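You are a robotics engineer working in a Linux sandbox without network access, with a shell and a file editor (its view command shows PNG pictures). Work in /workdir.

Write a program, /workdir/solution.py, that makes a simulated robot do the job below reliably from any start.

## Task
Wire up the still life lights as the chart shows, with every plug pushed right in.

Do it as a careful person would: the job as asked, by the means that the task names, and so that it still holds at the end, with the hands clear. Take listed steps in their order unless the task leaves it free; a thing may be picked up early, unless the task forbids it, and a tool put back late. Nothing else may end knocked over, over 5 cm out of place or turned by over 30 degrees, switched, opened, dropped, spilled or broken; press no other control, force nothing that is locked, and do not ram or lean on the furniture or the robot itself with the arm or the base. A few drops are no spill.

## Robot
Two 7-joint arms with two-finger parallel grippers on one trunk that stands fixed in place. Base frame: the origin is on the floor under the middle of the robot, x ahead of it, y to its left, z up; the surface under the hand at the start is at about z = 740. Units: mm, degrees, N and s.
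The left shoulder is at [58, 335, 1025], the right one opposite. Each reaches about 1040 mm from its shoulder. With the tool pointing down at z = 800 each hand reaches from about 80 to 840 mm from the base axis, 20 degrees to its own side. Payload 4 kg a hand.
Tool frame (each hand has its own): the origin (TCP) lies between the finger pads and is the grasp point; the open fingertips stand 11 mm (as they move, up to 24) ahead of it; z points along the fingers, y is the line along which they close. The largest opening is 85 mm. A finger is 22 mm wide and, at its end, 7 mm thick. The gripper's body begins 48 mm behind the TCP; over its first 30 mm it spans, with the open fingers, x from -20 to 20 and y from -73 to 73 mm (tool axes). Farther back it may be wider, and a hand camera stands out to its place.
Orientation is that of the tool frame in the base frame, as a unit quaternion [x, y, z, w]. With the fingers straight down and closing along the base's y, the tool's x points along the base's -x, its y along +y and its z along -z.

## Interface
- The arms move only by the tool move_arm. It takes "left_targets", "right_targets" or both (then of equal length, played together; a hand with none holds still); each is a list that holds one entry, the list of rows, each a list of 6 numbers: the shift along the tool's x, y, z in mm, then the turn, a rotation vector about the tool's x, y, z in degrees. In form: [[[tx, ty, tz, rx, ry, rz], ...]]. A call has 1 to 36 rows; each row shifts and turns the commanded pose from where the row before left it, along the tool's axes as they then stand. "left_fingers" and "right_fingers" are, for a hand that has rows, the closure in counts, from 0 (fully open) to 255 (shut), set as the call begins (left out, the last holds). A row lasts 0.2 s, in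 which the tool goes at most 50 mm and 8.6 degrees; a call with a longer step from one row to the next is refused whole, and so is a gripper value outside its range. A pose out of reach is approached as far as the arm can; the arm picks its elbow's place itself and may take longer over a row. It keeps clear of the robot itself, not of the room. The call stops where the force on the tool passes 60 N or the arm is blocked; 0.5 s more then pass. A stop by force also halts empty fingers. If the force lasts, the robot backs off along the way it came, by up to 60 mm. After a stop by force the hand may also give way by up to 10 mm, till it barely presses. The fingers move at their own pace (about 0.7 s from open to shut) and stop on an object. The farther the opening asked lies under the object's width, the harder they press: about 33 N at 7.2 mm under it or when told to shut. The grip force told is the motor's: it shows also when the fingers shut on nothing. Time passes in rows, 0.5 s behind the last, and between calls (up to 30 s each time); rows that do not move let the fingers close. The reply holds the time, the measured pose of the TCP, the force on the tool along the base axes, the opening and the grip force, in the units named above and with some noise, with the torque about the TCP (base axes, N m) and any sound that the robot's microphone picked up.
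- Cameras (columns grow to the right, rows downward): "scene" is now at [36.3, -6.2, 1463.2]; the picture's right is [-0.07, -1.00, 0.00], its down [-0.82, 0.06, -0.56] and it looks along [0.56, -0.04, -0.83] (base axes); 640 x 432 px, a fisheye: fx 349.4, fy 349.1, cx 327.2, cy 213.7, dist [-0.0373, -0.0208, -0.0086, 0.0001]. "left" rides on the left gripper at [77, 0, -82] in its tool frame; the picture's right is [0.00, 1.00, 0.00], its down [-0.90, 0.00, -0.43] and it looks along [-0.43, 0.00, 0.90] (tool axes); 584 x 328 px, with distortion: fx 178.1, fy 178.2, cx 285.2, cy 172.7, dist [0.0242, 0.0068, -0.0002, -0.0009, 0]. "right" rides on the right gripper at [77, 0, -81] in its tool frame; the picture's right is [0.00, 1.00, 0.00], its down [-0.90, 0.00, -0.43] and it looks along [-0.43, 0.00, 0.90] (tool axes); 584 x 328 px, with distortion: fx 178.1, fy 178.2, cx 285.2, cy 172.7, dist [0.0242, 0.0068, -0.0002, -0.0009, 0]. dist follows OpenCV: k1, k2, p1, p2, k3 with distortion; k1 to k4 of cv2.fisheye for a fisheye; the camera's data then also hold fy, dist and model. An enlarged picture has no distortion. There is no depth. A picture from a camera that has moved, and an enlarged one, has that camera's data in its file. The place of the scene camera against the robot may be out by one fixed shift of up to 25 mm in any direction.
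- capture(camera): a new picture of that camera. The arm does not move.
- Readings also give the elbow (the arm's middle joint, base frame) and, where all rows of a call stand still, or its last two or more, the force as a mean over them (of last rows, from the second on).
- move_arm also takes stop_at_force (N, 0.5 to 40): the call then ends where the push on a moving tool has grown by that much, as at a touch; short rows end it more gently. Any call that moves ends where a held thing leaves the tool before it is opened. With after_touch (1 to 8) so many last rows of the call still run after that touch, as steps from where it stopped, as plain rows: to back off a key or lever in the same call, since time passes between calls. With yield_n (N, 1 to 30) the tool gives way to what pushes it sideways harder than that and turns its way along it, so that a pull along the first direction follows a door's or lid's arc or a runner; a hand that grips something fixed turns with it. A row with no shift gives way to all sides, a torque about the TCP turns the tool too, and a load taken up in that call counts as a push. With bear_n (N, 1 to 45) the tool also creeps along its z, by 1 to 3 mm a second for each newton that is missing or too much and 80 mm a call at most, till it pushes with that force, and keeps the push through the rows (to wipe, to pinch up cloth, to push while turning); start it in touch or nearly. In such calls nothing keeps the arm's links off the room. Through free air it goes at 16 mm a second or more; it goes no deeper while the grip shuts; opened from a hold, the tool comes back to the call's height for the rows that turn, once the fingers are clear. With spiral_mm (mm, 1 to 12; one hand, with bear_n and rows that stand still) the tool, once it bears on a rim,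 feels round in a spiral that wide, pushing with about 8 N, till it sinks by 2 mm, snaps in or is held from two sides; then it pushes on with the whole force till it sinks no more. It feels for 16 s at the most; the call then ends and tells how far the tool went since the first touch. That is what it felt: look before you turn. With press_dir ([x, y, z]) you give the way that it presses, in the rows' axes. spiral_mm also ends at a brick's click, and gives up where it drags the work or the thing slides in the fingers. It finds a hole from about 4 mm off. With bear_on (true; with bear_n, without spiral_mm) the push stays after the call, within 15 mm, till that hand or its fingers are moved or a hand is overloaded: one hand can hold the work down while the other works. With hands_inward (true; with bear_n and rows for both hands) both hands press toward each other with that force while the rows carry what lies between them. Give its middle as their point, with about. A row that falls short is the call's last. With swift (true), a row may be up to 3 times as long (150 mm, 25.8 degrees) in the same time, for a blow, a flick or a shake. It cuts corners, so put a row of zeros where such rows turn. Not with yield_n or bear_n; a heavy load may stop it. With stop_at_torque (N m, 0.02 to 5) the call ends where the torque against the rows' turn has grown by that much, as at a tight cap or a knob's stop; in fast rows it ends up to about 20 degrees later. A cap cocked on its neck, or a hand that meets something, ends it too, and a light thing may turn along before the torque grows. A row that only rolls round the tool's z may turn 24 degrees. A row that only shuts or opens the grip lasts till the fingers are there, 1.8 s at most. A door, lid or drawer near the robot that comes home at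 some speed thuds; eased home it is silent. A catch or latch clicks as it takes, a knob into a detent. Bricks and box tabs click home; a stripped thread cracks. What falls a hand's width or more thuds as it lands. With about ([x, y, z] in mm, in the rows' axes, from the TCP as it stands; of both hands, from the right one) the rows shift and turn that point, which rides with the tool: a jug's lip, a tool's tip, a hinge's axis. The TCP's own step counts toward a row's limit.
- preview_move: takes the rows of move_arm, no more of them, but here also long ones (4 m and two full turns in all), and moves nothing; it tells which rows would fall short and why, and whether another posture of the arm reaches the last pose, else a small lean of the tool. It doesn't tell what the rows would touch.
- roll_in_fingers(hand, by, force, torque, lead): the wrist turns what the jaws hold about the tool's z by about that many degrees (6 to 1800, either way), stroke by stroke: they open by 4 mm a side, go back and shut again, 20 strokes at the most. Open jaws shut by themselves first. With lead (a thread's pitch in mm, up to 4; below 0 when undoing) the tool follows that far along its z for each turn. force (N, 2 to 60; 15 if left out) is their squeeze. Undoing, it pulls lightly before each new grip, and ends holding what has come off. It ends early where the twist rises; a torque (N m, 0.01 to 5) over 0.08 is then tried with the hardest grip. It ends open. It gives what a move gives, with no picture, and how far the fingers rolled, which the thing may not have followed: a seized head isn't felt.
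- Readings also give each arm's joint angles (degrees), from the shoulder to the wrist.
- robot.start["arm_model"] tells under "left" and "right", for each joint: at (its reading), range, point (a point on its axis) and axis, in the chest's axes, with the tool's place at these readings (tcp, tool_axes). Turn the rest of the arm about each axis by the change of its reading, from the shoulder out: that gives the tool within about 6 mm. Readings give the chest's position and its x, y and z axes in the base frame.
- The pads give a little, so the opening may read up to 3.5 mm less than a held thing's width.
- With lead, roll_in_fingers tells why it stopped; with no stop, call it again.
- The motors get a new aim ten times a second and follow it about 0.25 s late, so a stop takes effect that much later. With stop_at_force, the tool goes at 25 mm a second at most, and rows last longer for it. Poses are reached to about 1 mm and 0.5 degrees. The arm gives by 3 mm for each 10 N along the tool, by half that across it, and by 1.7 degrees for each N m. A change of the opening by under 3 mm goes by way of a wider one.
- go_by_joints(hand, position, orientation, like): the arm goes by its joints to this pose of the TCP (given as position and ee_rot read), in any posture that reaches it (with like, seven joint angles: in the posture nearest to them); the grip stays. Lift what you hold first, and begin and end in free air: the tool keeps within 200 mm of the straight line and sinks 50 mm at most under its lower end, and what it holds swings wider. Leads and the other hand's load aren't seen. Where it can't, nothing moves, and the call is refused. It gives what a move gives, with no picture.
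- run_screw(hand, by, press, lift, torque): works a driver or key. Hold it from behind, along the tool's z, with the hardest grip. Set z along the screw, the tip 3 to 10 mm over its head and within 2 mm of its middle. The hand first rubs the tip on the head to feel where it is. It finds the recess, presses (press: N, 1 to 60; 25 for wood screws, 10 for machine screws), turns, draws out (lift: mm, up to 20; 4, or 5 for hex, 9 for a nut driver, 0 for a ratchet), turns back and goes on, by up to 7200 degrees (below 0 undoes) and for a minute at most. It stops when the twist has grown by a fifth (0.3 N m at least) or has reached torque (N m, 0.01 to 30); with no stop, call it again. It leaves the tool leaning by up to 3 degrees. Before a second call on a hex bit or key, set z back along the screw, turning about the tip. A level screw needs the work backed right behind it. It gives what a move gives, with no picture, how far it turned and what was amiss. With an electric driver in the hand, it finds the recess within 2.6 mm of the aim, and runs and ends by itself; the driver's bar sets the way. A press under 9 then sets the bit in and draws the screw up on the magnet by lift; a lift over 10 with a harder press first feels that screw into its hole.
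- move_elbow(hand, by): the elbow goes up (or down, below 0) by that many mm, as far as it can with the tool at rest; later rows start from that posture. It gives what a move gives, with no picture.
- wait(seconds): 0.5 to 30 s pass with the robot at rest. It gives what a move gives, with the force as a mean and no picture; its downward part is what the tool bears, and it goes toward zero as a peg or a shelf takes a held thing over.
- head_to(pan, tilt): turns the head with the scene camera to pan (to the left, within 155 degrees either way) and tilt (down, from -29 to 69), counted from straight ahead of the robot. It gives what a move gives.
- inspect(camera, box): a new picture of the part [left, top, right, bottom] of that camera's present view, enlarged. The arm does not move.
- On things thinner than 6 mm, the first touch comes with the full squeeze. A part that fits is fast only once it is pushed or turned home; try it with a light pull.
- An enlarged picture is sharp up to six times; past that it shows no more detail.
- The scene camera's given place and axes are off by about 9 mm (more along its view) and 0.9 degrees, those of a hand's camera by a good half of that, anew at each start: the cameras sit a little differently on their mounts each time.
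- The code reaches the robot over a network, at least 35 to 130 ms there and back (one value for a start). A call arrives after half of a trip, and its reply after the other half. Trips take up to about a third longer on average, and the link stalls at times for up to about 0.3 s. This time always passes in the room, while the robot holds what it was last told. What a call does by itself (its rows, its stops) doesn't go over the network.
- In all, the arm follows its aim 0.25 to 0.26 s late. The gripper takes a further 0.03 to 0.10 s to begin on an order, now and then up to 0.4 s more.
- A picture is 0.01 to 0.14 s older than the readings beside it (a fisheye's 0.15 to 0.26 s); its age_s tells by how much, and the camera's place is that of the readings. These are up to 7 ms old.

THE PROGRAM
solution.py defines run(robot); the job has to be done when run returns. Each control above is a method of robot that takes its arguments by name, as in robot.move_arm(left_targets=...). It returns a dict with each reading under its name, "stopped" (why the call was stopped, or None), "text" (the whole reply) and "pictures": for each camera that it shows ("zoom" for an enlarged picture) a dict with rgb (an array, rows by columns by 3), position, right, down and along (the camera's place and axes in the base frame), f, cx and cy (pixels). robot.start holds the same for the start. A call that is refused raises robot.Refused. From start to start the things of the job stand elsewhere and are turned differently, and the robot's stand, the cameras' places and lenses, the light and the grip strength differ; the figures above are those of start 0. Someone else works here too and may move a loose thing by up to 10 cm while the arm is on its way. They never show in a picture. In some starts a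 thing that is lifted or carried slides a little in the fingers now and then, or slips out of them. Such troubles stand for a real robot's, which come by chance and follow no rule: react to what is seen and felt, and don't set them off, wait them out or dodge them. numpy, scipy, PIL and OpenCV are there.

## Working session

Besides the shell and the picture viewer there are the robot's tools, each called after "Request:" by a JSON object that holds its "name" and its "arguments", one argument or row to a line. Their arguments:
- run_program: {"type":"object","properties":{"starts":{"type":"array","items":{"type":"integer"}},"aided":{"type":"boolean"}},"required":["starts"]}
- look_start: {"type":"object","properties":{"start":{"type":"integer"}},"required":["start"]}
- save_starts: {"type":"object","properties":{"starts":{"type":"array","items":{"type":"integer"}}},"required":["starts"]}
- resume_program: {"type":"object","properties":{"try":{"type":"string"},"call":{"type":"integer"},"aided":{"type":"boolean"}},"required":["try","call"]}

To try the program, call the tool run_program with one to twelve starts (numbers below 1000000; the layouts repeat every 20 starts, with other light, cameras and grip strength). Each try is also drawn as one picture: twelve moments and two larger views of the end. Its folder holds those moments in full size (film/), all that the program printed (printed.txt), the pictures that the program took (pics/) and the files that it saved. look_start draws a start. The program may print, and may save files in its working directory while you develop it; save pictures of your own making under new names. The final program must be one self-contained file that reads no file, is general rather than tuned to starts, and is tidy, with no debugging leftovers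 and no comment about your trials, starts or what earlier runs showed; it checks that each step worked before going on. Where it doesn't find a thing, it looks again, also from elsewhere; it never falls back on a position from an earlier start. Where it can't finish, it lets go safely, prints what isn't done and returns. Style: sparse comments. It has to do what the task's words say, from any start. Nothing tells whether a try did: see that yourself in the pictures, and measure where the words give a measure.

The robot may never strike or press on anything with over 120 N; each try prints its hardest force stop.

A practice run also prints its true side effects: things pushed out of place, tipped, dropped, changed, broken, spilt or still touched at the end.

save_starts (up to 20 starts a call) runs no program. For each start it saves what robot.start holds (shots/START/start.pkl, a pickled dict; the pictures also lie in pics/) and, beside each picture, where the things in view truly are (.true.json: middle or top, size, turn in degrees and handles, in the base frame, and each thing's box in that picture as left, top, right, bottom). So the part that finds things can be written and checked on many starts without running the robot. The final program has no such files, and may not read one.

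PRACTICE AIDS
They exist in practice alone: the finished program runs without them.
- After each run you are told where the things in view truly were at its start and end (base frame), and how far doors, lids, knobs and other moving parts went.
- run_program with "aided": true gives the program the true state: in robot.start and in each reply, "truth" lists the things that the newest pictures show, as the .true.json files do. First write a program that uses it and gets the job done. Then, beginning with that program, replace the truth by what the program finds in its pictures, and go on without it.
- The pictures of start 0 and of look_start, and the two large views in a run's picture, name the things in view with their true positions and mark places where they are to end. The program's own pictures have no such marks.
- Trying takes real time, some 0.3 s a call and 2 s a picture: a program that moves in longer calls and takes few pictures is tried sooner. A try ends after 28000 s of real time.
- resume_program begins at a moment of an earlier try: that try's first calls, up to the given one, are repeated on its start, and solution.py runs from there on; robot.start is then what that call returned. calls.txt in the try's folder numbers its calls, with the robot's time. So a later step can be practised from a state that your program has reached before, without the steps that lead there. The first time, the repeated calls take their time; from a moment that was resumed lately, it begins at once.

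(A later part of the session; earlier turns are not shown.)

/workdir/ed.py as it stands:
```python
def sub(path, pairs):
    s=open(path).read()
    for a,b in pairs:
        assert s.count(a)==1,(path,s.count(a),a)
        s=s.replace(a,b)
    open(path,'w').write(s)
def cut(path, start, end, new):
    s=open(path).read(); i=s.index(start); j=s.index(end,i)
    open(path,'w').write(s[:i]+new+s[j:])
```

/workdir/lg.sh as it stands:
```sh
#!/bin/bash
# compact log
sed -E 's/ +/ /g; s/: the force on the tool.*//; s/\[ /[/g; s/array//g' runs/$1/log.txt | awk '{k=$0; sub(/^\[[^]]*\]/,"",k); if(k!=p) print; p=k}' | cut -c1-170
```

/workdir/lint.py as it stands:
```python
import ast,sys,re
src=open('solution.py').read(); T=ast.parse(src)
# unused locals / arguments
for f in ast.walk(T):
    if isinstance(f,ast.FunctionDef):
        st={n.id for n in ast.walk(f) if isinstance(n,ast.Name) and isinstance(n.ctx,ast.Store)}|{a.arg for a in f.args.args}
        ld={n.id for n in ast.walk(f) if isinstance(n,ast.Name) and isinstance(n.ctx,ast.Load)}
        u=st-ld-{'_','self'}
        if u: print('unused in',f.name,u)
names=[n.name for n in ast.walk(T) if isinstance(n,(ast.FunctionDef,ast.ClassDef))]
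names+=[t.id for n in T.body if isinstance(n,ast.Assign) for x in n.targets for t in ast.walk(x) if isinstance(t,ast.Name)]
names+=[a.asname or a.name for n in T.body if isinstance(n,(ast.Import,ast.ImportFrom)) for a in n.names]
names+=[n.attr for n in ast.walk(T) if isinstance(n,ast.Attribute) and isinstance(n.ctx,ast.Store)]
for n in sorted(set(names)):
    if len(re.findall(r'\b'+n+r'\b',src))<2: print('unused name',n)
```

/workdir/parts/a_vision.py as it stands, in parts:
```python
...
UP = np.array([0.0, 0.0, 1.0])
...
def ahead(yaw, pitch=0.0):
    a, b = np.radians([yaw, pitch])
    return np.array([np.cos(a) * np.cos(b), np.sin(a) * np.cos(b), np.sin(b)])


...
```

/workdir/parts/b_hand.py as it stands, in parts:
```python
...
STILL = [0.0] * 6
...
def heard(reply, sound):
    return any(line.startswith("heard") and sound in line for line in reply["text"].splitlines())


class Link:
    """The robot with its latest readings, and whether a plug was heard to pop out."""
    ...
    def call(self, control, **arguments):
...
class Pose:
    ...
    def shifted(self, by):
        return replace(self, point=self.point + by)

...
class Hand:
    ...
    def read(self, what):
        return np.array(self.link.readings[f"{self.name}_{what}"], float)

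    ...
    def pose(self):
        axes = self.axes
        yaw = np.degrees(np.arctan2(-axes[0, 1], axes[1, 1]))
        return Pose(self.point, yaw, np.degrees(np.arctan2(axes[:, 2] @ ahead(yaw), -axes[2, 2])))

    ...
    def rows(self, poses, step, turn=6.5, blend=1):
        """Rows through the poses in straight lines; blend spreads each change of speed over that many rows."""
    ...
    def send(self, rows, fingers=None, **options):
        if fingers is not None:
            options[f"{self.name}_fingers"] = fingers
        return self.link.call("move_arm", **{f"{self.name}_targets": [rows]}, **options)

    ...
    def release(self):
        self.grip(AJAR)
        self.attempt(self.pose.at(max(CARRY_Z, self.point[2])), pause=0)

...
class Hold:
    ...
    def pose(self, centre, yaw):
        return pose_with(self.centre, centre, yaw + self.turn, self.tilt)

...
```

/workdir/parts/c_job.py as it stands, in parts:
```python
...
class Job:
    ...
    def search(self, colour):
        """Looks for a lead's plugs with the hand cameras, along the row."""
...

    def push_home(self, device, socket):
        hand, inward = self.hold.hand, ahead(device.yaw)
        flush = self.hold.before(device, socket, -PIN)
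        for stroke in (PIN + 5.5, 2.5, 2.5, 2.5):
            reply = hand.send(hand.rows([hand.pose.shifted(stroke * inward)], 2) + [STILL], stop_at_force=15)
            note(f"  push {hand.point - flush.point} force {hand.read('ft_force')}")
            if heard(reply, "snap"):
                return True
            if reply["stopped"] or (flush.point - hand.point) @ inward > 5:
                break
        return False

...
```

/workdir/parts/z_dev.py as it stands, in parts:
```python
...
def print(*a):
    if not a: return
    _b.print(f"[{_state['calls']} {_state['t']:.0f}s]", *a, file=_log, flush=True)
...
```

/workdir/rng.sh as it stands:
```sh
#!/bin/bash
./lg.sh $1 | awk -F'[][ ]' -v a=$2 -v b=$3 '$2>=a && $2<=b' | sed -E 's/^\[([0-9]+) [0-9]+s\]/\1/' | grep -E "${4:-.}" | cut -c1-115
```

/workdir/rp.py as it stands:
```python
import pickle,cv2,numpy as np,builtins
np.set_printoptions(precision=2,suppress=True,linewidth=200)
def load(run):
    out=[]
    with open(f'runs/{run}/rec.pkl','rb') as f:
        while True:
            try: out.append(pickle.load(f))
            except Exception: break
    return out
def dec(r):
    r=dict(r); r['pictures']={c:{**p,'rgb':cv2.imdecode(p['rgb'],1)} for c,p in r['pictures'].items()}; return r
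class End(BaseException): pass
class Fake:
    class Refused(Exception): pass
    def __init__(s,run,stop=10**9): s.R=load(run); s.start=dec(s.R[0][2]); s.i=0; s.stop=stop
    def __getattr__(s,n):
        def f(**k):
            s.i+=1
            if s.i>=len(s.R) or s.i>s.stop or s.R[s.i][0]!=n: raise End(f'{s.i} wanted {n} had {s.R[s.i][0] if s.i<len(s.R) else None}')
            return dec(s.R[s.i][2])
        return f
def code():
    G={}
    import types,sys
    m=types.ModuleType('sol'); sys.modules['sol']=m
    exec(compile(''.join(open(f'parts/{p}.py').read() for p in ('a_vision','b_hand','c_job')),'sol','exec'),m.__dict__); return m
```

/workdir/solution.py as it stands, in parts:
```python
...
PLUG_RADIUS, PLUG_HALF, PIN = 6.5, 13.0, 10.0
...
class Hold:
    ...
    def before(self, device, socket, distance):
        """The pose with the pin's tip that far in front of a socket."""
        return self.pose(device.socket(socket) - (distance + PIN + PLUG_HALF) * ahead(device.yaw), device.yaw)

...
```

```bash
cd /workdir && ./rng.sh 035_start244 240 305; cat t20.py; python t20.py 035_start250 349 357
```

```text
240 BRING black
242 black plugs [(([-76., -475.]), 2, 1.23), (([-3., -473.]), -6, 1.22)]
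243 right takes [-3. -473.] skew 0 crowd 0.0
247 plug [-4.1 -473. 5.7] yaw -3.9 pitch -1.0 misfit 0.03
251 grasp off [0.1 -1.6 -0.6] force [0.6 0.1 0.3] width 13.2
253 landing [512.5 201. 740. ] True
260 IN off [0.7 -1.1 0. ] yaw 3.7
260 yaw 4.2 True
264 ring off [-0.3 -0. 0. ]
267 push [-1.8 0.5 -0.3] force [-5.9 -1.5 -1. ]
268 push [1.6 1.8 -0.4] force [-6.7 -0.7 0.1]
269 push [3.5 2.6 -0.4] force [-7.2 -0.7 0.7]
270 push [6.6 3.3 -0.2] force [-5.5 1.2 -2.8]
271 Looking again: the black plug did not snap into IN.
273 aside at [-94.9 74.1 6.5]
284 CONNECT black
284 black plugs [(([-94., 75.]), -28, 1.24), (([-159., 202.]), 40, 1.16)]
287 left takes [-94. 75.] skew 0 crowd 0.0
291 plug [-95.3 74.9 6.4] yaw -27.2 pitch 0.0 misfit 0.06
297 grasp off [0.4 -0.7 0.4] force [0.3 -0.4 0.6] width 12.6
301 IN off [0.7 1.8 0. ] yaw 4.2
301 yaw 3.2 True
305 ring off [-0. 0.2 0. ]
from rp import *
import sys
from scipy.spatial.transform import Rotation as Ro
run,a,b=sys.argv[1],int(sys.argv[2]),int(sys.argv[3])
R=load(run)
for n,(name,k,r) in enumerate(R):
    if not a<=n<=b or name!='move_arm': continue
    h='left' if 'left_targets' in k else 'right'
    p=np.array(r[h+'_position']); A=Ro.from_quat(r[h+'_ee_rot']).as_matrix()
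    P=[((np.array(t['centre'])-p)@A,t) for t in r['truth'] if t['name'].endswith('plug')]
    P=[q for q in P if np.linalg.norm(q[0]-[-4,0,20])<20]
    print(n,p,'tooltilt %.0f'%np.degrees(np.arccos(-A[2,2])),r[h+'_gripper_width'],[(q.round(1).tolist(),t['centre'],t['yaw'],t['tilt']) for q,t in P])
349 [ 446.6 -610.9  766.7] tooltilt 10 13.1 [([-3.1, -0.3, 20.6], [453.0, -613.0, 747.0], -106.0, 90)]
350 [ 448.2 -610.7  779. ] tooltilt 10 13.1 [([-2.3, 0.3, 20.7], [454.0, -612.0, 759.0], -106.0, 90)]
351 [ 447.  -610.1  875. ] tooltilt 10 13.1 [([-2.7, -0.2, 20.8], [453.0, -612.0, 855.0], -106.0, 90)]
352 [ 421.2 -618.6 1210.4] tooltilt 55 13.1 [([-2.8, 0.0, 20.6], [434.0, -632.0, 1201.0], -140.0, 134)]
354 [ 423.4 -616.9 1428.7] tooltilt 55 13.1 [([-3.3, 0.1, 21.6], [437.0, -631.0, 1419.0], -140.0, 134)]
355 [ 412.   302.9 1300. ] tooltilt 57 13.1 [([-2.4, -0.1, 24.0], [425.0, 320.0, 1289.0], -44.0, 141)]
356 [ 377.  231. 1108.] tooltilt 46 0.0 []
357 [ 377.3  231.8 1108.5] tooltilt 46 24.6 []
```

```bash
cd /workdir && cat > t30.py <<'EOF'
from rp import *
import sys
run,a,b=sys.argv[1],int(sys.argv[2]),int(sys.argv[3])
R=load(run)
for n,(name,k,r) in enumerate(R):
    if not a<=n<=b or not isinstance(r,dict) or 'truth' not in r: continue
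    for t in r['truth']:
        if 'dimmer' in t['name'] or ('black' in t['name'] and 'plug' in t['name'] and t['centre'][2]>770):
            print(n,name,{k:v for k,v in t.items() if k not in('box','size')})
    print('   ', r.get('right_ft_force'), r.get('left_ft_force'))
EOF
python t30.py 035_start244 264 271 | cut -c1-330; python t30.py 035_start244 305 311 | cut -c1-330
```

```text
264 inspect {'name': 'black plug', 'centre': [588.0, 71.0, 780.0], 'yaw': -85.0, 'tilt': 94, 'foot_top_z': [772.0, 789.0]}
264 inspect {'name': 'lamp dimmer', 'centre': [680.0, 1.0, 777.0], 'yaw': -87.0, 'tilt': 0, 'foot_top_z': [740.0, 815.0]}
    None None
265 move_arm {'name': 'black plug', 'centre': [598.0, 72.0, 780.0], 'yaw': -85.0, 'tilt': 93, 'foot_top_z': [772.0, 789.0]}
265 move_arm {'name': 'lamp dimmer', 'centre': [680.0, 1.0, 777.0], 'yaw': -87.0, 'tilt': 0, 'foot_top_z': [740.0, 815.0]}
    [0.1, 0.3, -0.3] [-0.6, 0.2, -0.1]
266 move_arm {'name': 'black plug', 'centre': [599.0, 71.0, 780.0], 'yaw': -85.0, 'tilt': 93, 'foot_top_z': [772.0, 789.0]}
266 move_arm {'name': 'lamp dimmer', 'centre': [680.0, 1.0, 777.0], 'yaw': -87.0, 'tilt': 0, 'foot_top_z': [740.0, 815.0]}
    [0.4, 0.1, -0.5] [-0.4, -0.2, 1.2]
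267 move_arm {'name': 'black plug', 'centre': [609.0, 73.0, 780.0], 'yaw': -86.0, 'tilt': 91, 'foot_top_z': [772.0, 787.0]}
267 move_arm {'name': 'lamp dimmer', 'centre': [681.0, 2.0, 777.0], 'yaw': -87.0, 'tilt': 0, 'foot_top_z': [740.0, 815.0]}
    [-5.9, -1.5, -1.0] [0.1, 0.4, 0.0]
268 move_arm {'name': 'black plug', 'centre': [613.0, 74.0, 779.0], 'yaw': -85.0, 'tilt': 91, 'foot_top_z': [772.0, 787.0]}
268 move_arm {'name': 'lamp dimmer', 'centre': [682.0, 2.0, 777.0], 'yaw': -88.0, 'tilt': 0, 'foot_top_z': [740.0, 815.0]}
    [-6.7, -0.7, 0.1] [-0.1, -0.5, 0.8]
269 move_arm {'name': 'black plug', 'centre': [615.0, 75.0, 779.0], 'yaw': -85.0, 'tilt': 91, 'foot_top_z': [772.0, 787.0]}
269 move_arm {'name': 'lamp dimmer', 'centre': [683.0, 2.0, 777.0], 'yaw': -89.0, 'tilt': 0, 'foot_top_z': [740.0, 815.0]}
    [-7.2, -0.7, 0.7] [-0.2, 0.2, -0.2]
270 move_arm {'name': 'black plug', 'centre': [617.0, 75.0, 780.0], 'yaw': -85.0, 'tilt': 91, 'foot_top_z': [772.0, 787.0]}
270 move_arm {'name': 'lamp dimmer', 'centre': [685.0, 3.0, 777.0], 'yaw': -89.0, 'tilt': 0, 'foot_top_z': [740.0, 815.0]}
    [-5.5, 1.2, -2.8] [-0.9, 0.0, -0.6]
271 move_arm {'name': 'black plug', 'centre': [591.0, 71.0, 779.0], 'yaw': -86.0, 'tilt': 92, 'foot_top_z': [771.0, 787.0]}
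271 move_arm {'name': 'lamp dimmer', 'centre': [681.0, 2.0, 777.0], 'yaw': -87.0, 'tilt': 0, 'foot_top_z': [740.0, 815.0]}
    [-0.1, 0.1, 0.1] [0.0, 0.9, -0.3]
305 inspect {'name': 'black plug', 'centre': [590.0, 73.0, 780.0], 'yaw': -87.0, 'tilt': 90, 'foot_top_z': [772.0, 787.0]}
305 inspect {'name': 'lamp dimmer', 'centre': [681.0, 2.0, 777.0], 'yaw': -87.0, 'tilt': 0, 'foot_top_z': [740.0, 815.0]}
    None None
306 move_arm {'name': 'black plug', 'centre': [601.0, 73.0, 780.0], 'yaw': -87.0, 'tilt': 90, 'foot_top_z': [772.0, 787.0]}
306 move_arm {'name': 'lamp dimmer', 'centre': [681.0, 2.0, 777.0], 'yaw': -87.0, 'tilt': 0, 'foot_top_z': [740.0, 815.0]}
    [-0.2, -0.4, 0.2] [-0.4, -0.2, -0.4]
307 move_arm {'name': 'black plug', 'centre': [601.0, 75.0, 780.0], 'yaw': -87.0, 'tilt': 90, 'foot_top_z': [772.0, 787.0]}
307 move_arm {'name': 'lamp dimmer', 'centre': [681.0, 2.0, 777.0], 'yaw': -87.0, 'tilt': 0, 'foot_top_z': [740.0, 815.0]}
    [0.4, 0.6, -0.4] [-0.1, 0.1, 0.5]
308 move_arm {'name': 'black plug', 'centre': [601.0, 73.0, 780.0], 'yaw': -87.0, 'tilt': 90, 'foot_top_z': [772.0, 787.0]}
308 move_arm {'name': 'lamp dimmer', 'centre': [681.0, 2.0, 777.0], 'yaw': -87.0, 'tilt': 0, 'foot_top_z': [740.0, 815.0]}
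    [-0.2, 0.2, -0.1] [-0.9, -0.3, -0.8]
309 move_arm {'name': 'black plug', 'centre': [600.0, 74.0, 781.0], 'yaw': -87.0, 'tilt': 90, 'foot_top_z': [773.0, 788.0]}
309 move_arm {'name': 'lamp dimmer', 'centre': [681.0, 2.0, 777.0], 'yaw': -87.0, 'tilt': 0, 'foot_top_z': [740.0, 815.0]}
    [0.3, 0.3, 0.4] [-0.1, 0.0, -0.2]
310 move_arm {'name': 'black plug', 'centre': [602.0, 74.0, 780.0], 'yaw': -87.0, 'tilt': 90, 'foot_top_z': [772.0, 787.0]}
310 move_arm {'name': 'lamp dimmer', 'centre': [681.0, 2.0, 777.0], 'yaw': -87.0, 'tilt': 0, 'foot_top_z': [740.0, 815.0]}
    [0.1, -0.4, 0.7] [0.1, -0.1, 0.2]
311 move_arm {'name': 'black plug', 'centre': [613.0, 73.0, 780.0], 'yaw': -87.0, 'tilt': 90, 'foot_top_z': [773.0, 788.0]}
311 move_arm {'name': 'lamp dimmer', 'centre': [681.0, 2.0, 777.0], 'yaw': -87.0, 'tilt': 0, 'foot_top_z': [740.0, 815.0]}
    [-0.4, -0.7, -0.3] [-6.1, -1.4, 3.8]
```

```bash
cd /workdir && cat > t31.py <<'EOF'
import sys,re,glob,collections
S=collections.defaultdict(list)
for d in sorted(glob.glob('runs/0[23]*_start*')):
    try: L=open(d+'/log.txt').read().split('\n')
    except: continue
    if int(d[5:8])<int(sys.argv[1]): continue
    sock=None; pushes=[]
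    for l in L:
        m=re.search(r'\]\s+(\w+) off \[',l)
        if m and m[1] not in('ring','grasp'): sock=m[1]; pushes=[]
        m=re.search(r'push \[(.*)\] force \[(.*)\]',l)
        if m: pushes.append((float(m[1].split()[0]),float(m[2].split()[0])))
        if 'did not snap' in l: S[sock].append((d[5:],'MISS',pushes)); pushes=[]
        elif ' bear ' in l and pushes: S[sock].append((d[5:],'ok',pushes)); pushes=[]
for s,v in S.items():
    print(s,len(v),collections.Counter((x[1],len(x[2])) for x in v))
for s,v in S.items():
    for x in v:
        if x[1]=='MISS' or len(x[2])>2: print(s,x)
EOF
python t31.py 26; ls runs | cut -c1-3 | uniq -c | tail -12
```

```text
1 31 Counter({('ok', 2): 18, ('ok', 1): 9, ('MISS', 1): 3, ('ok', 3): 1})
IN 31 Counter({('ok', 2): 15, ('ok', 3): 6, ('ok', 1): 5, ('ok', 4): 3, ('MISS', 1): 1, ('MISS', 4): 1})
3 28 Counter({('ok', 2): 20, ('ok', 1): 8})
BLUE 28 Counter({('ok', 1): 14, ('ok', 2): 14})
2 29 Counter({('ok', 2): 17, ('ok', 1): 11, ('MISS', 1): 1})
CREAM 28 Counter({('ok', 2): 16, ('ok', 1): 12})
OUT 28 Counter({('ok', 2): 15, ('ok', 1): 13})
RED 27 Counter({('ok', 2): 16, ('ok', 1): 10, ('ok', 3): 1})
1 ('027_start81', 'MISS', [(-7.0, -0.8)])
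1 ('028_start110', 'ok', [(-3.4, -9.2), (-1.3, -7.1), (0.8, -10.1)])
1 ('028_start157', 'MISS', [(-7.1, -0.6)])
1 ('030_start201', 'MISS', [(-7.2, -2.3)])
IN ('027_start93', 'MISS', [(-7.6, -1.1)])
IN ('028_start115', 'ok', [(-3.9, -8.0), (-0.6, -7.7), (1.7, -7.0)])
IN ('028_start118', 'ok', [(0.1, -5.0), (1.5, -6.7), (3.8, -7.1)])
IN ('028_start118', 'ok', [(-0.9, -7.8), (1.8, -5.1), (3.2, -7.3), (6.0, -7.9)])
IN ('030_start115', 'ok', [(-3.4, -7.6), (-0.9, -6.5), (1.3, -6.9)])
IN ('030_start118', 'ok', [(-1.2, -5.6), (0.6, -5.8), (2.6, -6.9), (6.7, -4.8)])
IN ('030_start205', 'ok', [(-0.9, -7.1), (0.6, -6.6), (3.3, -7.3)])
IN ('030_start209', 'ok', [(-2.3, -7.8), (0.7, -5.8), (3.5, -6.2)])
IN ('035_start235', 'ok', [(-1.6, -6.5), (0.8, -6.5), (2.9, -7.7)])
IN ('035_start244', 'MISS', [(-1.8, -5.9), (1.6, -6.7), (3.5, -7.2), (6.6, -5.5)])
IN ('035_start258', 'ok', [(-1.7, -6.5), (-0.3, -7.0), (2.9, -7.7), (5.9, -6.3)])
2 ('030_start202', 'MISS', [(-7.8, 0.4)])
RED ('030_start202', 'ok', [(-2.4, -7.5), (0.3, -7.0), (2.3, -8.8)])
      1 024
      4 025
     10 026
      2 027
     10 028
     12 029
     12 030
     10 031
     12 032
     10 033
     10 034
      6 035
```

```bash
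cd /workdir && cat mk.py; cat parts/z_dev.py; ls parts; for f in parts/x_*.py; do echo "== $f"; head -40 $f; done | head -150; sed -n 262,274p runs/035_start244/calls.txt | cut -c1-200
```

```text
import sys,re
extra=[a for a in sys.argv[1:] if a.startswith('x_')]
parts=['a_vision','b_hand','c_job']+extra+([] if 'final' in sys.argv else ['z_dev'])
src=''.join(open(f'parts/{p}.py').read() for p in parts)
if 'final' in sys.argv:
    src=re.sub(r'(?m)^ *note\(.*\n','',src)
compile(src,'solution.py','exec'); open('solution.py','w').write(src)


# ---- development hooks
import builtins as _b, traceback as _tb, pickle as _pk
np.set_printoptions(precision=1, suppress=True, linewidth=200)
_log = open("log.txt", "w"); _rec = open("rec.pkl", "wb")
_state = {"calls": 0, "t": 0}
def print(*a):
    if not a: return
    _b.print(f"[{_state['calls']} {_state['t']:.0f}s]", *a, file=_log, flush=True)
note = print
def _keep(n, k, r):
    r = dict(r); r["pictures"] = {c: {**p, "rgb": cv2.imencode(".jpg", p["rgb"], [cv2.IMWRITE_JPEG_QUALITY, 97, cv2.IMWRITE_JPEG_SAMPLING_FACTOR, cv2.IMWRITE_JPEG_SAMPLING_FACTOR_444])[1]} for c, p in r.get("pictures", {}).items()}
    _pk.dump((n, k, r), _rec); _rec.flush()
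class _Spy:
    def __init__(s, r): s._r = r; s.start = r.start; s.Refused = r.Refused; _keep("start", {}, r.start)
    def __getattr__(s, n):
        def f(**k):
            try:
                r = getattr(s._r, n)(**k)
            except s.Refused as e:
                _state["calls"] += 1; _keep(n, k, {"refused": str(e)}); print("    > refused", n, str(e)[:120]); raise
            _keep(n, k, r)
            _state["calls"] += 1
            _state["t"] = r.get("time", _state["t"])
            if n != "preview_move":
                for l in r["text"].split("\n"):
                    if l.startswith(("heard", "stopped")) or "out of reach" in l: print("    >", l[:130])
            if r.get("truth"): _state["truth"] = r["truth"]
            return r
        return f
_run = run
def run(robot):
    try:
        _run(_Spy(robot))
    except Exception:
        print(_tb.format_exc()); _b.print("CRASH")
a_vision.py
b_hand.py
c_job.py
x_back.py
x_chart.py
x_early.py
x_fault.py
x_high.py
x_land.py
x_lift.py
x_mid.py
x_park.py
x_push.py
z_dev.py
== parts/x_back.py


# ---- force the backward grasp (development only)
_F = Counter()
_best = Job.best_grasp
def _back(self, plugs, hands, turn=0):
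    if plugs and turn == 0:
        key = (plugs[0].colour, len(self.open_sockets(plugs[0].colour)))
        if (key[1] == 1 or key == ("green", 2)) and _F[key] < 2:
            _F[key] += 1; note("NOTE inject: no forward grasp"); return None
    return _best(self, plugs, hands, turn)
Job.best_grasp = _back
== parts/x_chart.py


def run(robot):
    job = Job(robot)
    for hand in job.hands:
        hand.fold()
    job.bench.find_devices()
    print(job.bench.read_wiring())
== parts/x_early.py


def _work(self):
    for hand in self.hands:
        hand.fold()
    self.bench.find_devices()
    self.wiring = self.bench.read_wiring()
    note("WIRING", self.wiring == {'white': ['3', 'BLUE'], 'green': ['2', 'CREAM'], 'black': ['IN', 'OUT'], 'yellow': ['1', 'RED']})
    for hand in self.hands:
        self.survey(); self.calibrate(hand)
    self.survey()
    def err(p):
        T = [t for t in _state.get("truth", []) if t["name"] == p.colour + " plug"]
        return round(min([gap(t["centre"], p.centre) for t in T] + [99]), 1)
    found = {c: self.bench.loose_plugs(c) for c in COLOURS}
    note("SCENE", {c: [(round(p.score, 2)) for p in P] for c, P in found.items()})
    for hand, colours in zip(self.hands, (("green", "white", "black"), ("yellow", "black", "white"))):
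        for c in colours:
            grasp = self.best_grasp(found[c], [hand])
            if grasp:
                try:
                    p = self.examine(*grasp); note("HAND", hand.name, c, err(p), round(p.score, 2), round(gap(p.centre, grasp[1].centre)))
                except Trouble as t:
                    note("HAND", hand.name, c, "FAIL", t)
        hand.park()
Job.work = _work
Job.report = lambda self: None
== parts/x_fault.py


# ---- fault injection (development only)
_F = Counter()
_loose = Bench.loose_plugs
def _blind(self, colour):
    plugs = _loose(self, colour)
    if colour == "white" and len(self.seated) == 1 and not _F["blind"]:
        _F["blind"] = 1; note("NOTE inject: scene blind"); return []
    return plugs
Bench.loose_plugs = _blind
_best = Job.best_grasp
def _nograsp(self, plugs, hands):
    if plugs and plugs[0].colour == "green" and len(self.bench.seated) == 3 and _F["nog"] < 2:
        _F["nog"] += 1; note("NOTE inject: no grasp"); return None
    if plugs and plugs[0].colour == "yellow" and len(self.bench.seated) == 6 and _F["noy"] < 2:
        _F["noy"] += 1; note("NOTE inject: no grasp"); return None
    return _best(self, plugs, hands)
Job.best_grasp = _nograsp
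_carry = Job.carry
def _drop(self, *poses, **options):
    _carry(self, *poses, **options)
    if self.hold.colour == "black" and len(self.bench.seated) == 4 and not _F["drop"] and self.hold.hand.point[2] > 1150:
        _F["drop"] = 1; note("NOTE inject: drop")
        self.hold.hand.grip(AJAR); self.hold.hand.grip(SHUT)
        _carry(self, self.hold.hand.pose)
Job.carry = _drop
_recheck = Job.recheck
def _pull(self, hand):
    if not _F["pull"]:
        _F["pull"] = 1
        for socket, out in (("RED", 30), ("2", 11)):
            hand = self.nearest_hand(socket); device = self.bench.owner[socket]
            note(f"NOTE inject: pull {socket} by {out}")
            self.grip_seated(hand, socket)
            start = hand.pose
            hand.attempt(start.shifted(-out * ahead(device.yaw)), step=16)
            note("  pull", hand.point - start.point, hand.read("ft_force"))
            if out < 20: hand.attempt(start.shifted(-4 * ahead(device.yaw)), step=2); note("  pull", hand.point - start.point, hand.read("ft_force"))
            hand.release(); hand.park()
== parts/x_high.py


def run(robot):
    link = Link(robot)
    hand = Hand(link, "left")
    hold = Hold(hand)
    start = np.array([682 - 130.0, hand.point[1], TABLE_Z])
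    def show(tag):
        link.picture("scene", (120, 0, 480, 300))
        T = [t for t in _state.get("truth", []) if t["name"].startswith(("green", "white"))]
        _b.print(tag, [(t["name"][:1] + t["name"][6], np.array(t["centre"]).astype(int).tolist()) for t in T])
    hand.move(hold.hanging(start, TABLE_Z + 250, tilt=25), hold.hanging(start, HANG_Z - 90), step=24, blend=3, pause=3); show("1200")
    for z in (1290, 1370, 1450, 1520):
        hand.move(hold.hanging(start, z), step=20, pause=3); show(z)
    hand.move(hold.hanging(start - (0, 300, 0), 1520), step=40, blend=SWING_ROWS); show("over")
== parts/x_land.py


def run(robot):
    link = Link(robot)
    name = "right"
    hand = Hand(link, name)
    hold = Hold(hand)
    centre = hand.pose.place(hold.centre)
    landing = at_height(centre + 108 * ahead(hand.bearing(centre)), PLUG_Z)
    spot = landing + (30, -55, 0)
    def show(tag):
        T = [t for t in _state.get("truth", []) if t["name"].endswith("plug") and gap(t["centre"], landing) < 260 and not t["name"].startswith(("green", "white"))]
        _b.print(tag, [(t["name"][:3], (np.array(t["centre"]) - at_height(landing, 740)).astype(int).tolist(), int(wrap(t["yaw"] + 90)), t["tilt"]) for t in T])
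    show("laid")
    hand.move(hold.hanging(landing, TABLE_Z + 200, 145, 22), step=18, blend=3, pause=0); show("200")
    hand.move(hold.hanging(landing, TABLE_Z + 160, 140, 15), step=18, blend=3, pause=0); show("160")
    hand.move(hold.pose(spot, hand.bearing(spot)).at(CARRY_Z), step=22, blend=3); show("over")
    hand.move(hold.pose(spot, hand.bearing(spot)).shifted(2 * UP), step=12); show("down")
    hand.release(); show("free")
== parts/x_lift.py


def _show(job, colour, tag):
    r = job.robot.capture(camera="scene")
    o = job.dimmer.face * [1, 1, 0]
    T = [t for t in r.get("truth", []) if t["name"] == colour + " plug"]
    print(tag, [(np.array(t["centre"]) - o, t["yaw"] + 90, t["tilt"]) for t in T], "elbows", job.hands[0].read("elbow"), job.hands[1].read("elbow"))

def _hang(hold, point, tilt=70):
    yaw = np.degrees(np.arctan2(point[1] - 335 * hold.hand.side, point[0] - 58))
    return pose_with(hold.centre, np.array(point, float), yaw * min(1, tilt / 70), tilt)

def run(robot):
    job = Job(robot)
    job.look_round(); job.survey()
    hand = job.hands[1]
    job.calibrate(hand); job.survey()
    o = job.dimmer.face * [1, 1, 0]
    for colour, ya, yb in (("yellow", -560, -630), ("black", -400, -470), ("black", 190, 75), ("yellow", 300, 25)):
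        try:
            plug = min(job.plugs[colour], key=lambda p: p.centre[1])
            job.pick(hand, plug, job.skew_for(hand, plug))
262 469.7 s move_arm
263 471.1 s move_arm
264 471.2 s inspect
265 473.1 s move_arm
266 474.5 s move_arm
267 476.9 s move_arm
268 478.2 s move_arm
269 479.4 s move_arm
270 480.7 s move_arm
271 482.1 s move_arm
272 486.3 s move_arm
273 486.5 s preview_move
274 488.3 s move_arm
```

```bash
cd /workdir && cat parts/x_push.py; python - <<'EOF'
from rp import *
import sys
R=load('035_start244')
for n in (266,267,268,269,270,312,313,314):
    name,k,r=R[n]
    print(n,name,{a:(b if not a.endswith('targets') else np.round(np.sum(b[0],0),1)) for a,b in k.items()})
    print(r['text'][:700].replace('\n',' | '))
    print()
EOF
```

```text
# ---- push on after the snap (development only)
_NAMES = {"dimmer": ("lamp dimmer", 50), "battery": ("battery pack", 50), "red spotlight": ("red spotlight", 62),
          "blue spotlight": ("blue spotlight", 65), "cream spotlight": ("cream spotlight", 65)}
def _gap(job, device, socket, colour, hand):
    job.link.picture(hand.name)
    T = job.link.readings["truth"]
    name, off = _NAMES[device.name]
    d = [t for t in T if t["name"] == name]
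    P = [t for t in T if t["name"] == colour + " plug"]
    if not d or not P: return None
    p = min(P, key=lambda t: gap(t["centre"], device.socket(socket)))
    return f"{(np.array(d[0]['centre']) - p['centre']) @ ahead(device.yaw) - off - 13:.1f} dev {d[0]['centre']} plug {p['centre']} {p.get('size')} {p.get('yaw')} {p.get('tilt')}"
_push = Job.push_home
def _more(self, device, socket):
    ok = _push(self, device, socket)
    hand, colour = self.hold.hand, self.hold.colour
    if ok:
        note(f"  GAP {socket} snap {_gap(self, device, socket, colour, hand)}")
        for i in range(3):
            hand.send(hand.rows([hand.pose.shifted(3.5 * ahead(device.yaw))], 2) + [STILL] * 2, stop_at_force=15)
            note(f"  GAP {socket} more {_gap(self, device, socket, colour, hand)} force {hand.read('ft_force')} at {hand.point}")
    return ok
Job.push_home = _more
266 move_arm {'right_targets': array([ 0.4, -0.7,  0.3,  0.1, -0.1,  0.3])}
time: 474.5 | left_position: [144.8, 497.9, 959.9] | left_ee_rot: [0.767, -0.642, 0.0, 0.001] | left_ft_force: [-0.4, -0.2, 1.2] | left_mean force: [0.2, -0.04, -0.12] | left_wrist_torque: [0.0, 0.02, 0.03] | left_gripper_width: 24.6 | left_finger_force: 0.1 | left_joint angles: [-58.9, -10.6, 3.9, 133.1, 0.8, 57.6, 142.3] | left_elbow: [18.0, 268.6, 1437.5] | right_position: [593.3, 70.7, 799.9] | right_ee_rot: [-0.035, 0.996, 0.004, 0.085] | right_ft_force: [0.4, 0.1, -0.5] | right_mean force: [-0.12, -0.26, -0.17] | right_wrist_torque: [0.03, 0.01, 0.02] | right_gripper_width: 12.7 | right_finger_force: 21.2 | right_joint angles: [22.2, 63.2, -42.3, 62.2, 49.6, 63.1, 118.1] | right_elbow: [411.1, -193.7, 1216.2] | right joint

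267 move_arm {'right_targets': array([-15.3,   0. ,   2.6,   0.1,  -0. ,  -0. ]), 'stop_at_force': 15}
time: 476.9 | left_position: [144.7, 497.9, 959.9] | left_ee_rot: [0.767, -0.642, 0.001, 0.001] | left_ft_force: [0.1, 0.4, 0.0] | left_wrist_torque: [0.03, 0.0, 0.0] | left_gripper_width: 24.6 | left_finger_force: 0.0 | left_joint angles: [-58.9, -10.6, 3.9, 133.1, 0.8, 57.6, 142.2] | left_elbow: [18.0, 268.6, 1437.5] | right_position: [604.1, 72.3, 799.3] | right_ee_rot: [-0.036, 0.996, -0.001, 0.08] | right_ft_force: [-5.9, -1.5, -1.0] | right_wrist_torque: [-0.04, 0.16, -0.03] | right_gripper_width: 12.7 | right_finger_force: 20.6 | right_joint angles: [22.9, 64.8, -42.3, 57.8, 49.0, 65.6, 120.8] | right_elbow: [410.6, -189.8, 1209.6] | right joints allow a turn about the tool's z of: [340.0, -60.0] | chest position: [-0.1

268 move_arm {'right_targets': array([-2.5,  0. ,  0.4, -0.4, -0. ,  0.1]), 'stop_at_force': 15}
time: 478.2 | left_position: [144.7, 497.9, 959.9] | left_ee_rot: [0.767, -0.642, 0.001, 0.001] | left_ft_force: [-0.1, -0.5, 0.8] | left_wrist_torque: [0.0, 0.0, 0.01] | left_gripper_width: 24.6 | left_finger_force: 0.1 | left_joint angles: [-58.9, -10.6, 3.9, 133.1, 0.8, 57.5, 142.2] | left_elbow: [18.0, 268.6, 1437.5] | right_position: [607.5, 73.6, 799.2] | right_ee_rot: [-0.038, 0.996, 0.004, 0.082] | right_ft_force: [-6.7, -0.7, 0.1] | right_wrist_torque: [0.01, 0.13, -0.02] | right_gripper_width: 12.7 | right_finger_force: 20.7 | right_joint angles: [22.6, 64.9, -42.4, 57.8, 49.0, 65.0, 121.1] | right_elbow: [411.3, -188.9, 1205.3] | right joints allow a turn about the tool's z of: [340.0, -60.0] | chest position: [-0.1

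269 move_arm {'right_targets': array([-2.5, -0. ,  0.4,  0.1, -0. , -0. ]), 'stop_at_force': 15}
time: 479.4 | left_position: [144.7, 497.9, 959.9] | left_ee_rot: [0.767, -0.642, 0.001, 0.001] | left_ft_force: [-0.2, 0.2, -0.2] | left_wrist_torque: [-0.03, 0.03, -0.01] | left_gripper_width: 24.6 | left_finger_force: 0.1 | left_joint angles: [-58.9, -10.6, 3.9, 133.1, 0.8, 57.6, 142.3] | left_elbow: [18.0, 268.6, 1437.5] | right_position: [609.4, 74.4, 799.2] | right_ee_rot: [-0.038, 0.996, 0.004, 0.082] | right_ft_force: [-7.2, -0.7, 0.7] | right_wrist_torque: [-0.02, 0.14, -0.03] | right_gripper_width: 12.7 | right_finger_force: 20.9 | right_joint angles: [22.7, 65.2, -42.5, 57.0, 48.9, 65.3, 121.5] | right_elbow: [412.8, -189.6, 1205.1] | right joints allow a turn about the tool's z of: [340.0, -60.0] | chest position: 

270 move_arm {'right_targets': array([-2.5, -0. ,  0.4,  0.1, -0. , -0. ]), 'stop_at_force': 15}
time: 480.7 | left_position: [144.7, 498.0, 959.9] | left_ee_rot: [0.767, -0.642, 0.001, 0.001] | left_ft_force: [-0.9, 0.0, -0.6] | left_wrist_torque: [-0.03, 0.0, -0.02] | left_gripper_width: 24.6 | left_finger_force: 0.1 | left_joint angles: [-58.9, -10.6, 3.9, 133.1, 0.8, 57.6, 142.3] | left_elbow: [18.0, 268.6, 1437.5] | right_position: [612.5, 75.1, 799.4] | right_ee_rot: [-0.038, 0.996, 0.006, 0.081] | right_ft_force: [-5.5, 1.2, -2.8] | right_wrist_torque: [0.01, 0.16, 0.03] | right_gripper_width: 12.7 | right_finger_force: 20.7 | right_joint angles: [22.7, 65.5, -42.6, 56.2, 48.8, 65.6, 122.2] | right_elbow: [414.1, -189.1, 1204.9] | right joints allow a turn about the tool's z of: [340.0, -60.0] | chest position: [-0

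312 move_arm {'left_targets': array([-3. ,  0. ,  0.5,  0.2, -0. , -0. ]), 'stop_at_force': 15}
time: 546.6 | left_position: [608.1, 73.5, 800.7] | left_ee_rot: [-0.026, 0.996, 0.0, 0.086] | left_ft_force: [-9.6, -0.8, 4.3] | left_mean force: [-9.73, -0.23, 3.7] | left_wrist_torque: [-0.04, 0.11, -0.01] | left_gripper_width: 12.6 | left_finger_force: 20.6 | left_joint angles: [12.9, 52.0, -27.1, 80.0, 36.0, 48.1, 124.5] | left_elbow: [384.8, 265.0, 1284.5] | right_position: [59.7, -560.2, 1000.1] | right_ee_rot: [0.887, 0.462, 0.001, 0.0] | right_ft_force: [-0.4, 0.3, -0.5] | right_mean force: [0.31, -0.07, -0.08] | right_wrist_torque: [0.03, -0.03, 0.0] | right_gripper_width: 24.6 | right_finger_force: 0.1 | right_joint angles: [-82.0, -7.7, 7.3, 122.6, 1.0, 65.1, 143.8] | right_elbow: [44.8, -276.1, 1440.0] | left joints

313 move_arm {'left_targets': array([-3. ,  0. ,  0.5, -0.3, -0. ,  0. ]), 'stop_at_force': 15}
time: 548.1 | left_position: [610.5, 74.0, 800.4] | left_ee_rot: [-0.026, 0.996, 0.0, 0.084] | left_ft_force: [-11.9, 0.5, 6.1] | left_mean force: [-10.92, 0.76, 5.34] | left_wrist_torque: [0.03, 0.18, -0.02] | left_gripper_width: 12.6 | left_finger_force: 21.1 | left_joint angles: [12.7, 52.3, -27.2, 79.2, 35.9, 48.7, 125.0] | left_elbow: [384.1, 260.7, 1286.5] | right_position: [59.6, -560.2, 1000.1] | right_ee_rot: [0.887, 0.462, 0.001, 0.0] | right_ft_force: [-0.2, -0.6, 0.9] | right_mean force: [-0.28, 0.03, -0.3] | right_wrist_torque: [0.01, 0.03, 0.0] | right_gripper_width: 24.6 | right_finger_force: 0.1 | right_joint angles: [-82.0, -7.7, 7.3, 122.6, 1.0, 65.1, 143.8] | right_elbow: [44.8, -276.1, 1440.0] | left joints a

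314 move_arm {'left_targets': array([-3. ,  0. ,  0.5, -0.2, -0. ,  0. ]), 'stop_at_force': 15}
time: 549.5 | left_position: [613.5, 74.6, 799.4] | left_ee_rot: [-0.024, 0.996, 0.006, 0.084] | left_ft_force: [-10.6, 0.4, 3.4] | left_mean force: [-9.75, 0.98, 3.7] | left_wrist_torque: [0.05, 0.16, -0.01] | left_gripper_width: 12.6 | left_finger_force: 20.5 | left_joint angles: [13.1, 52.8, -27.0, 78.2, 36.0, 49.6, 125.3] | left_elbow: [387.0, 258.2, 1279.2] | right_position: [59.6, -560.2, 1000.1] | right_ee_rot: [0.887, 0.462, 0.001, 0.0] | right_ft_force: [0.4, -0.3, 0.4] | right_mean force: [-0.18, -0.18, -0.04] | right_wrist_torque: [0.0, 0.02, 0.02] | right_gripper_width: 24.6 | right_finger_force: 0.1 | right_joint angles: [-82.0, -7.7, 7.3, 122.6, 1.0, 65.1, 143.8] | right_elbow: [44.8, -276.1, 1440.0] | left joints 
```

```bash
cd /workdir && cat > parts/x_dip.py <<'EOF'


def run(robot):
    link = Link(robot)
    hand = Hand(link, "right")
    inward = ahead(hand.pose.yaw)
    def show(tag, reply):
        T = [(t["name"][:6], t["centre"], t["yaw"], t["tilt"]) for t in reply.get("truth", []) if "dimmer" in t["name"] or t["name"] == "black plug" and t["centre"][2] > 770]
        _b.print(tag, hand.point, hand.read("ft_force"), T, heard(reply, "snap"), reply["stopped"])
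    for stroke, dip in ((15.5, 0), (2.5, 1.0), (2.5, 0.7), (2.5, 0.7), (2.5, 0.5)):
        reply = hand.send(hand.rows([hand.pose.shifted(stroke * inward - dip * UP)], 2) + [STILL], stop_at_force=15)
        show("push", reply)
        if heard(reply, "snap"):
            break
    for i in range(4):
        reply = hand.send(hand.rows([hand.pose.shifted(3 * inward)], 2) + [STILL] * 2, stop_at_force=15)
        show("bear", reply)
        if reply["stopped"] or -hand.read("ft_force") @ inward > 13:
            break
    hand.release()
    show("end", link.call("capture", camera="right"))
EOF
python mk.py x_dip
```

```text
(no output)
```

Request:
{"name": "resume_program", "arguments": {
  "try": "035_start244",
  "call": 266,
  "aided": true
}}

```text
start 244: the program ran to its end; ended at 488 s after 11 calls; force stops 0; side effects: none; picture: runs/036_start244/film.png
truly, at the start (base frame, mm): green lead middle [440.0, 275.0, 742.0]; green plug middle [548.0, 252.0, 746.0], turned -115.0 degrees; green plug middle [526.0, 207.0, 746.0], turned -115.0 degrees; white lead middle [447.0, 45.0, 743.0]; white plug middle [521.0, 126.0, 746.0], turned -55.0 degrees; white plug middle [550.0, 85.0, 746.0], turned -56.0 degrees; black lead middle [460.0, -75.0, 743.0]; black plug middle [568.0, -100.0, 746.0], turned -117.0 degrees; black plug middle [546.0, -144.0, 746.0], turned -116.0 degrees; yellow lead middle [433.0, -184.0, 744.0]; yellow plug middle [539.0, -214.0, 746.0], turned -118.0 degrees; yellow plug middle [517.0, -257.0, 746.0], turned -118.0 degrees; blue spotlight middle [700.0, -184.0, 807.0], turned -90.0 degrees; cream spotlight middle [696.0, -289.0, 807.0], turned -90.0 degrees; lamp dimmer middle [677.0, 2.0, 777.0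], turned -88.0 degrees; battery pack middle [676.0, 179.0, 782.0], turned -89.0 degrees
truly, at the end (base frame, mm): green lead middle [527.0, -175.0, 768.0]; green plug middle [618.0, -288.0, 780.0], turned 89.0 degrees; green plug middle [623.0, -23.0, 780.0], turned -90.0 degrees; white lead middle [514.0, -127.0, 756.0]; white plug middle [623.0, -72.0, 780.0], turned -90.0 degrees; white plug middle [622.0, -180.0, 780.0], turned -90.0 degrees; black lead middle [470.0, 97.0, 782.0]; black plug middle [622.0, 77.0, 780.0], turned -87.0 degrees; black plug middle [488.0, 185.0, 747.0], turned 150.0 degrees; yellow lead middle [506.0, -507.0, 742.0]; yellow plug middle [661.0, -513.0, 747.0], turned -91.0 degrees; yellow plug middle [556.0, -563.0, 747.0], turned -105.0 degrees; lamp dimmer middle [686.0, 2.0, 777.0], turned -90.0 degrees; battery pack middle [676.0, 179.0, 782.0], turned -89.0 degrees; wiring chart middle [875.0, 96.0, 903.0], turned -90.0 degrees; red spotlight middle [696.0, 303.0, 807.0], turned -90.0 degrees
push [604.3  72.3 799.4] [-4.5 -1.6 -0.4] [('black ', [609.0, 72.0, 780.0], -85.0, 91), ('lamp d', [681.0, 2.0, 777.0], -87.0, 0)] False None
push [608.5  73.4 799.4] [-5.4 -1.1 -0.1] [('black ', [613.0, 74.0, 779.0], -85.0, 91), ('lamp d', [683.0, 2.0, 777.0], -88.0, 0)] False None
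push [609.9  73.9 799.1] [-6.7 -0.5  1.5] [('black ', [615.0, 74.0, 779.0], -85.0, 91), ('lamp d', [684.0, 2.0, 777.0], -89.0, 0)] False None
push [612.9  74.6 799.3] [-7.1  0.6  2.6] [('black ', [618.0, 75.0, 780.0], -86.0, 91), ('lamp d', [684.0, 2.0, 777.0], -89.0, 0)] True None
bear [615.1  75.  799.2] [-8.5 -0.5  3. ] [('black ', [620.0, 75.0, 779.0], -86.0, 92), ('lamp d', [685.0, 2.0, 777.0], -89.0, 0)] False None
bear [617.3  76.  799.1] [-9.2 -0.9  3.9] [('black ', [622.0, 76.0, 779.0], -86.0, 92), ('lamp d', [686.0, 2.0, 777.0], -90.0, 0)] False None
bear [617.4  76.  799.2] [-13.5  -2.1   4.1] [('black ', [622.0, 76.0, 779.0], -86.0, 92), ('lamp d', [686.0, 2.0, 777.0], -90.0, 0)] False None
end [625.   73.4 872.2] [-0.9 -1.  -2.1] [('black ', [622.0, 77.0, 780.0], -87.0, 91), ('lamp d', [686.0, 2.0, 777.0], -90.0, 0)] False None
```

```bash
cd /workdir && ls runs | tail -3 && sed -i 's/((15.5, 0), (2.5, 1.0), (2.5, 0.7), (2.5, 0.7), (2.5, 0.5))/((15.5, 0), (2.5, 2.0), (2.5, 1.0), (2.5, 0.7), (2.5, 0.5))/' parts/x_dip.py && python mk.py x_dip && grep -n "15.5, 0" solution.py
```

```text
035_start258
035_start259
036_start244
1439:    for stroke, dip in ((15.5, 0), (2.5, 2.0), (2.5, 1.0), (2.5, 0.7), (2.5, 0.5)):
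```

Request:
{"name": "resume_program", "arguments": {
  "try": "035_start244",
  "call": 266,
  "aided": true
}}

```text
start 244: the program ran to its end; ended at 488 s after 11 calls; force stops 0; side effects: none; picture: runs/037_start244/film.png
truly, at the start (base frame, mm): green lead middle [440.0, 275.0, 742.0]; green plug middle [548.0, 252.0, 746.0], turned -115.0 degrees; green plug middle [526.0, 207.0, 746.0], turned -115.0 degrees; white lead middle [447.0, 45.0, 743.0]; white plug middle [521.0, 126.0, 746.0], turned -55.0 degrees; white plug middle [550.0, 85.0, 746.0], turned -56.0 degrees; black lead middle [460.0, -75.0, 743.0]; black plug middle [568.0, -100.0, 746.0], turned -117.0 degrees; black plug middle [546.0, -144.0, 746.0], turned -116.0 degrees; yellow lead middle [433.0, -184.0, 744.0]; yellow plug middle [539.0, -214.0, 746.0], turned -118.0 degrees; yellow plug middle [517.0, -257.0, 746.0], turned -118.0 degrees; blue spotlight middle [700.0, -184.0, 807.0], turned -90.0 degrees; cream spotlight middle [696.0, -289.0, 807.0], turned -90.0 degrees; lamp dimmer middle [677.0, 2.0, 777.0], turned -88.0 degrees; battery pack middle [676.0, 179.0, 782.0], turned -89.0 degrees
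truly, at the end (base frame, mm): green lead middle [527.0, -175.0, 768.0]; green plug middle [623.0, -23.0, 780.0], turned -90.0 degrees; white lead middle [514.0, -127.0, 756.0]; white plug middle [623.0, -72.0, 780.0], turned -90.0 degrees; white plug middle [622.0, -180.0, 780.0], turned -90.0 degrees; black lead middle [470.0, 97.0, 782.0]; black plug middle [622.0, 77.0, 780.0], turned -87.0 degrees; black plug middle [488.0, 185.0, 747.0], turned 150.0 degrees; lamp dimmer middle [686.0, 3.0, 777.0], turned -90.0 degrees; battery pack middle [676.0, 179.0, 782.0], turned -89.0 degrees; wiring chart middle [875.0, 96.0, 903.0], turned -90.0 degrees; red spotlight middle [696.0, 303.0, 807.0], turned -90.0 degrees; blue spotlight middle [700.0, -184.0, 807.0], turned -90.0 degrees; cream spotlight middle [696.0, -289.0, 807.0], turned -90.0 degrees; plaster cone middle [890.0, -240.0, 790.0], turned -90.0 degrees
push [605.7  72.8 799.3] [-3.4 -1.1 -1. ] [('black ', [611.0, 73.0, 780.0], -85.0, 91), ('lamp d', [681.0, 2.0, 777.0], -88.0, 0)] False None
push [608.   73.1 799.4] [-7.  -1.9  2.4] [('black ', [613.0, 74.0, 780.0], -85.0, 91), ('lamp d', [682.0, 2.0, 777.0], -88.0, 0)] False None
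push [610.2  73.4 799.2] [-6.6 -0.9  2.7] [('black ', [615.0, 74.0, 780.0], -85.0, 91), ('lamp d', [682.0, 2.0, 777.0], -88.0, 0)] True None
bear [613.3  74.2 799.3] [-6.3  0.7  2.3] [('black ', [618.0, 75.0, 780.0], -85.0, 91), ('lamp d', [684.0, 2.0, 777.0], -89.0, 0)] False None
bear [615.1  75.  799.1] [-9.5 -1.7  3.9] [('black ', [620.0, 75.0, 779.0], -86.0, 92), ('lamp d', [685.0, 2.0, 777.0], -89.0, 0)] False None
bear [617.5  76.  799.2] [-9.9 -1.8  4.3] [('black ', [622.0, 76.0, 779.0], -86.0, 92), ('lamp d', [686.0, 3.0, 777.0], -90.0, 0)] False None
bear [617.6  76.  799.2] [-12.8  -0.9   3.8] [('black ', [622.0, 76.0, 779.0], -86.0, 92), ('lamp d', [686.0, 3.0, 777.0], -90.0, 0)] False None
end [624.9  73.8 872.4] [-1.  -1.1 -1.8] [('black ', [622.0, 77.0, 780.0], -87.0, 91), ('lamp d', [686.0, 3.0, 777.0], -90.0, 0)] False None
```

```bash
cd /workdir && python - <<'EOF'
from ed import sub
sub('parts/c_job.py',[('''    def push_home(self, device, socket):
        hand, inward = self.hold.hand, ahead(device.yaw)
        flush = self.hold.before(device, socket, -PIN)
        for stroke in (PIN + 5.5, 2.5, 2.5, 2.5):
            reply = hand.send(hand.rows([hand.pose.shifted(stroke * inward)], 2) + [STILL], stop_at_force=15)
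''','''    def push_home(self, device, socket):
        """Pushes till the plug snaps in; once the pin is inside also a little downward, so that the device stays."""
        hand, inward = self.hold.hand, ahead(device.yaw)
        flush = self.hold.before(device, socket, -PIN)
        for stroke, dip in ((PIN + 5.5, 0), (2.5, 2), (2.5, 1), (2.5, 0.5), (2.5, 0.5)):
            goal = hand.pose.shifted(stroke * inward - dip * UP)
            reply = hand.send(hand.rows([goal], 2) + [STILL], stop_at_force=15)
''')])
EOF
python mk.py && python lint.py; grep -n "dip" solution.py
```

```text
unused name __getattr__
1141:        for stroke, dip in ((PIN + 5.5, 0), (2.5, 2), (2.5, 1), (2.5, 0.5), (2.5, 0.5)):
1142:            goal = hand.pose.shifted(stroke * inward - dip * UP)
```

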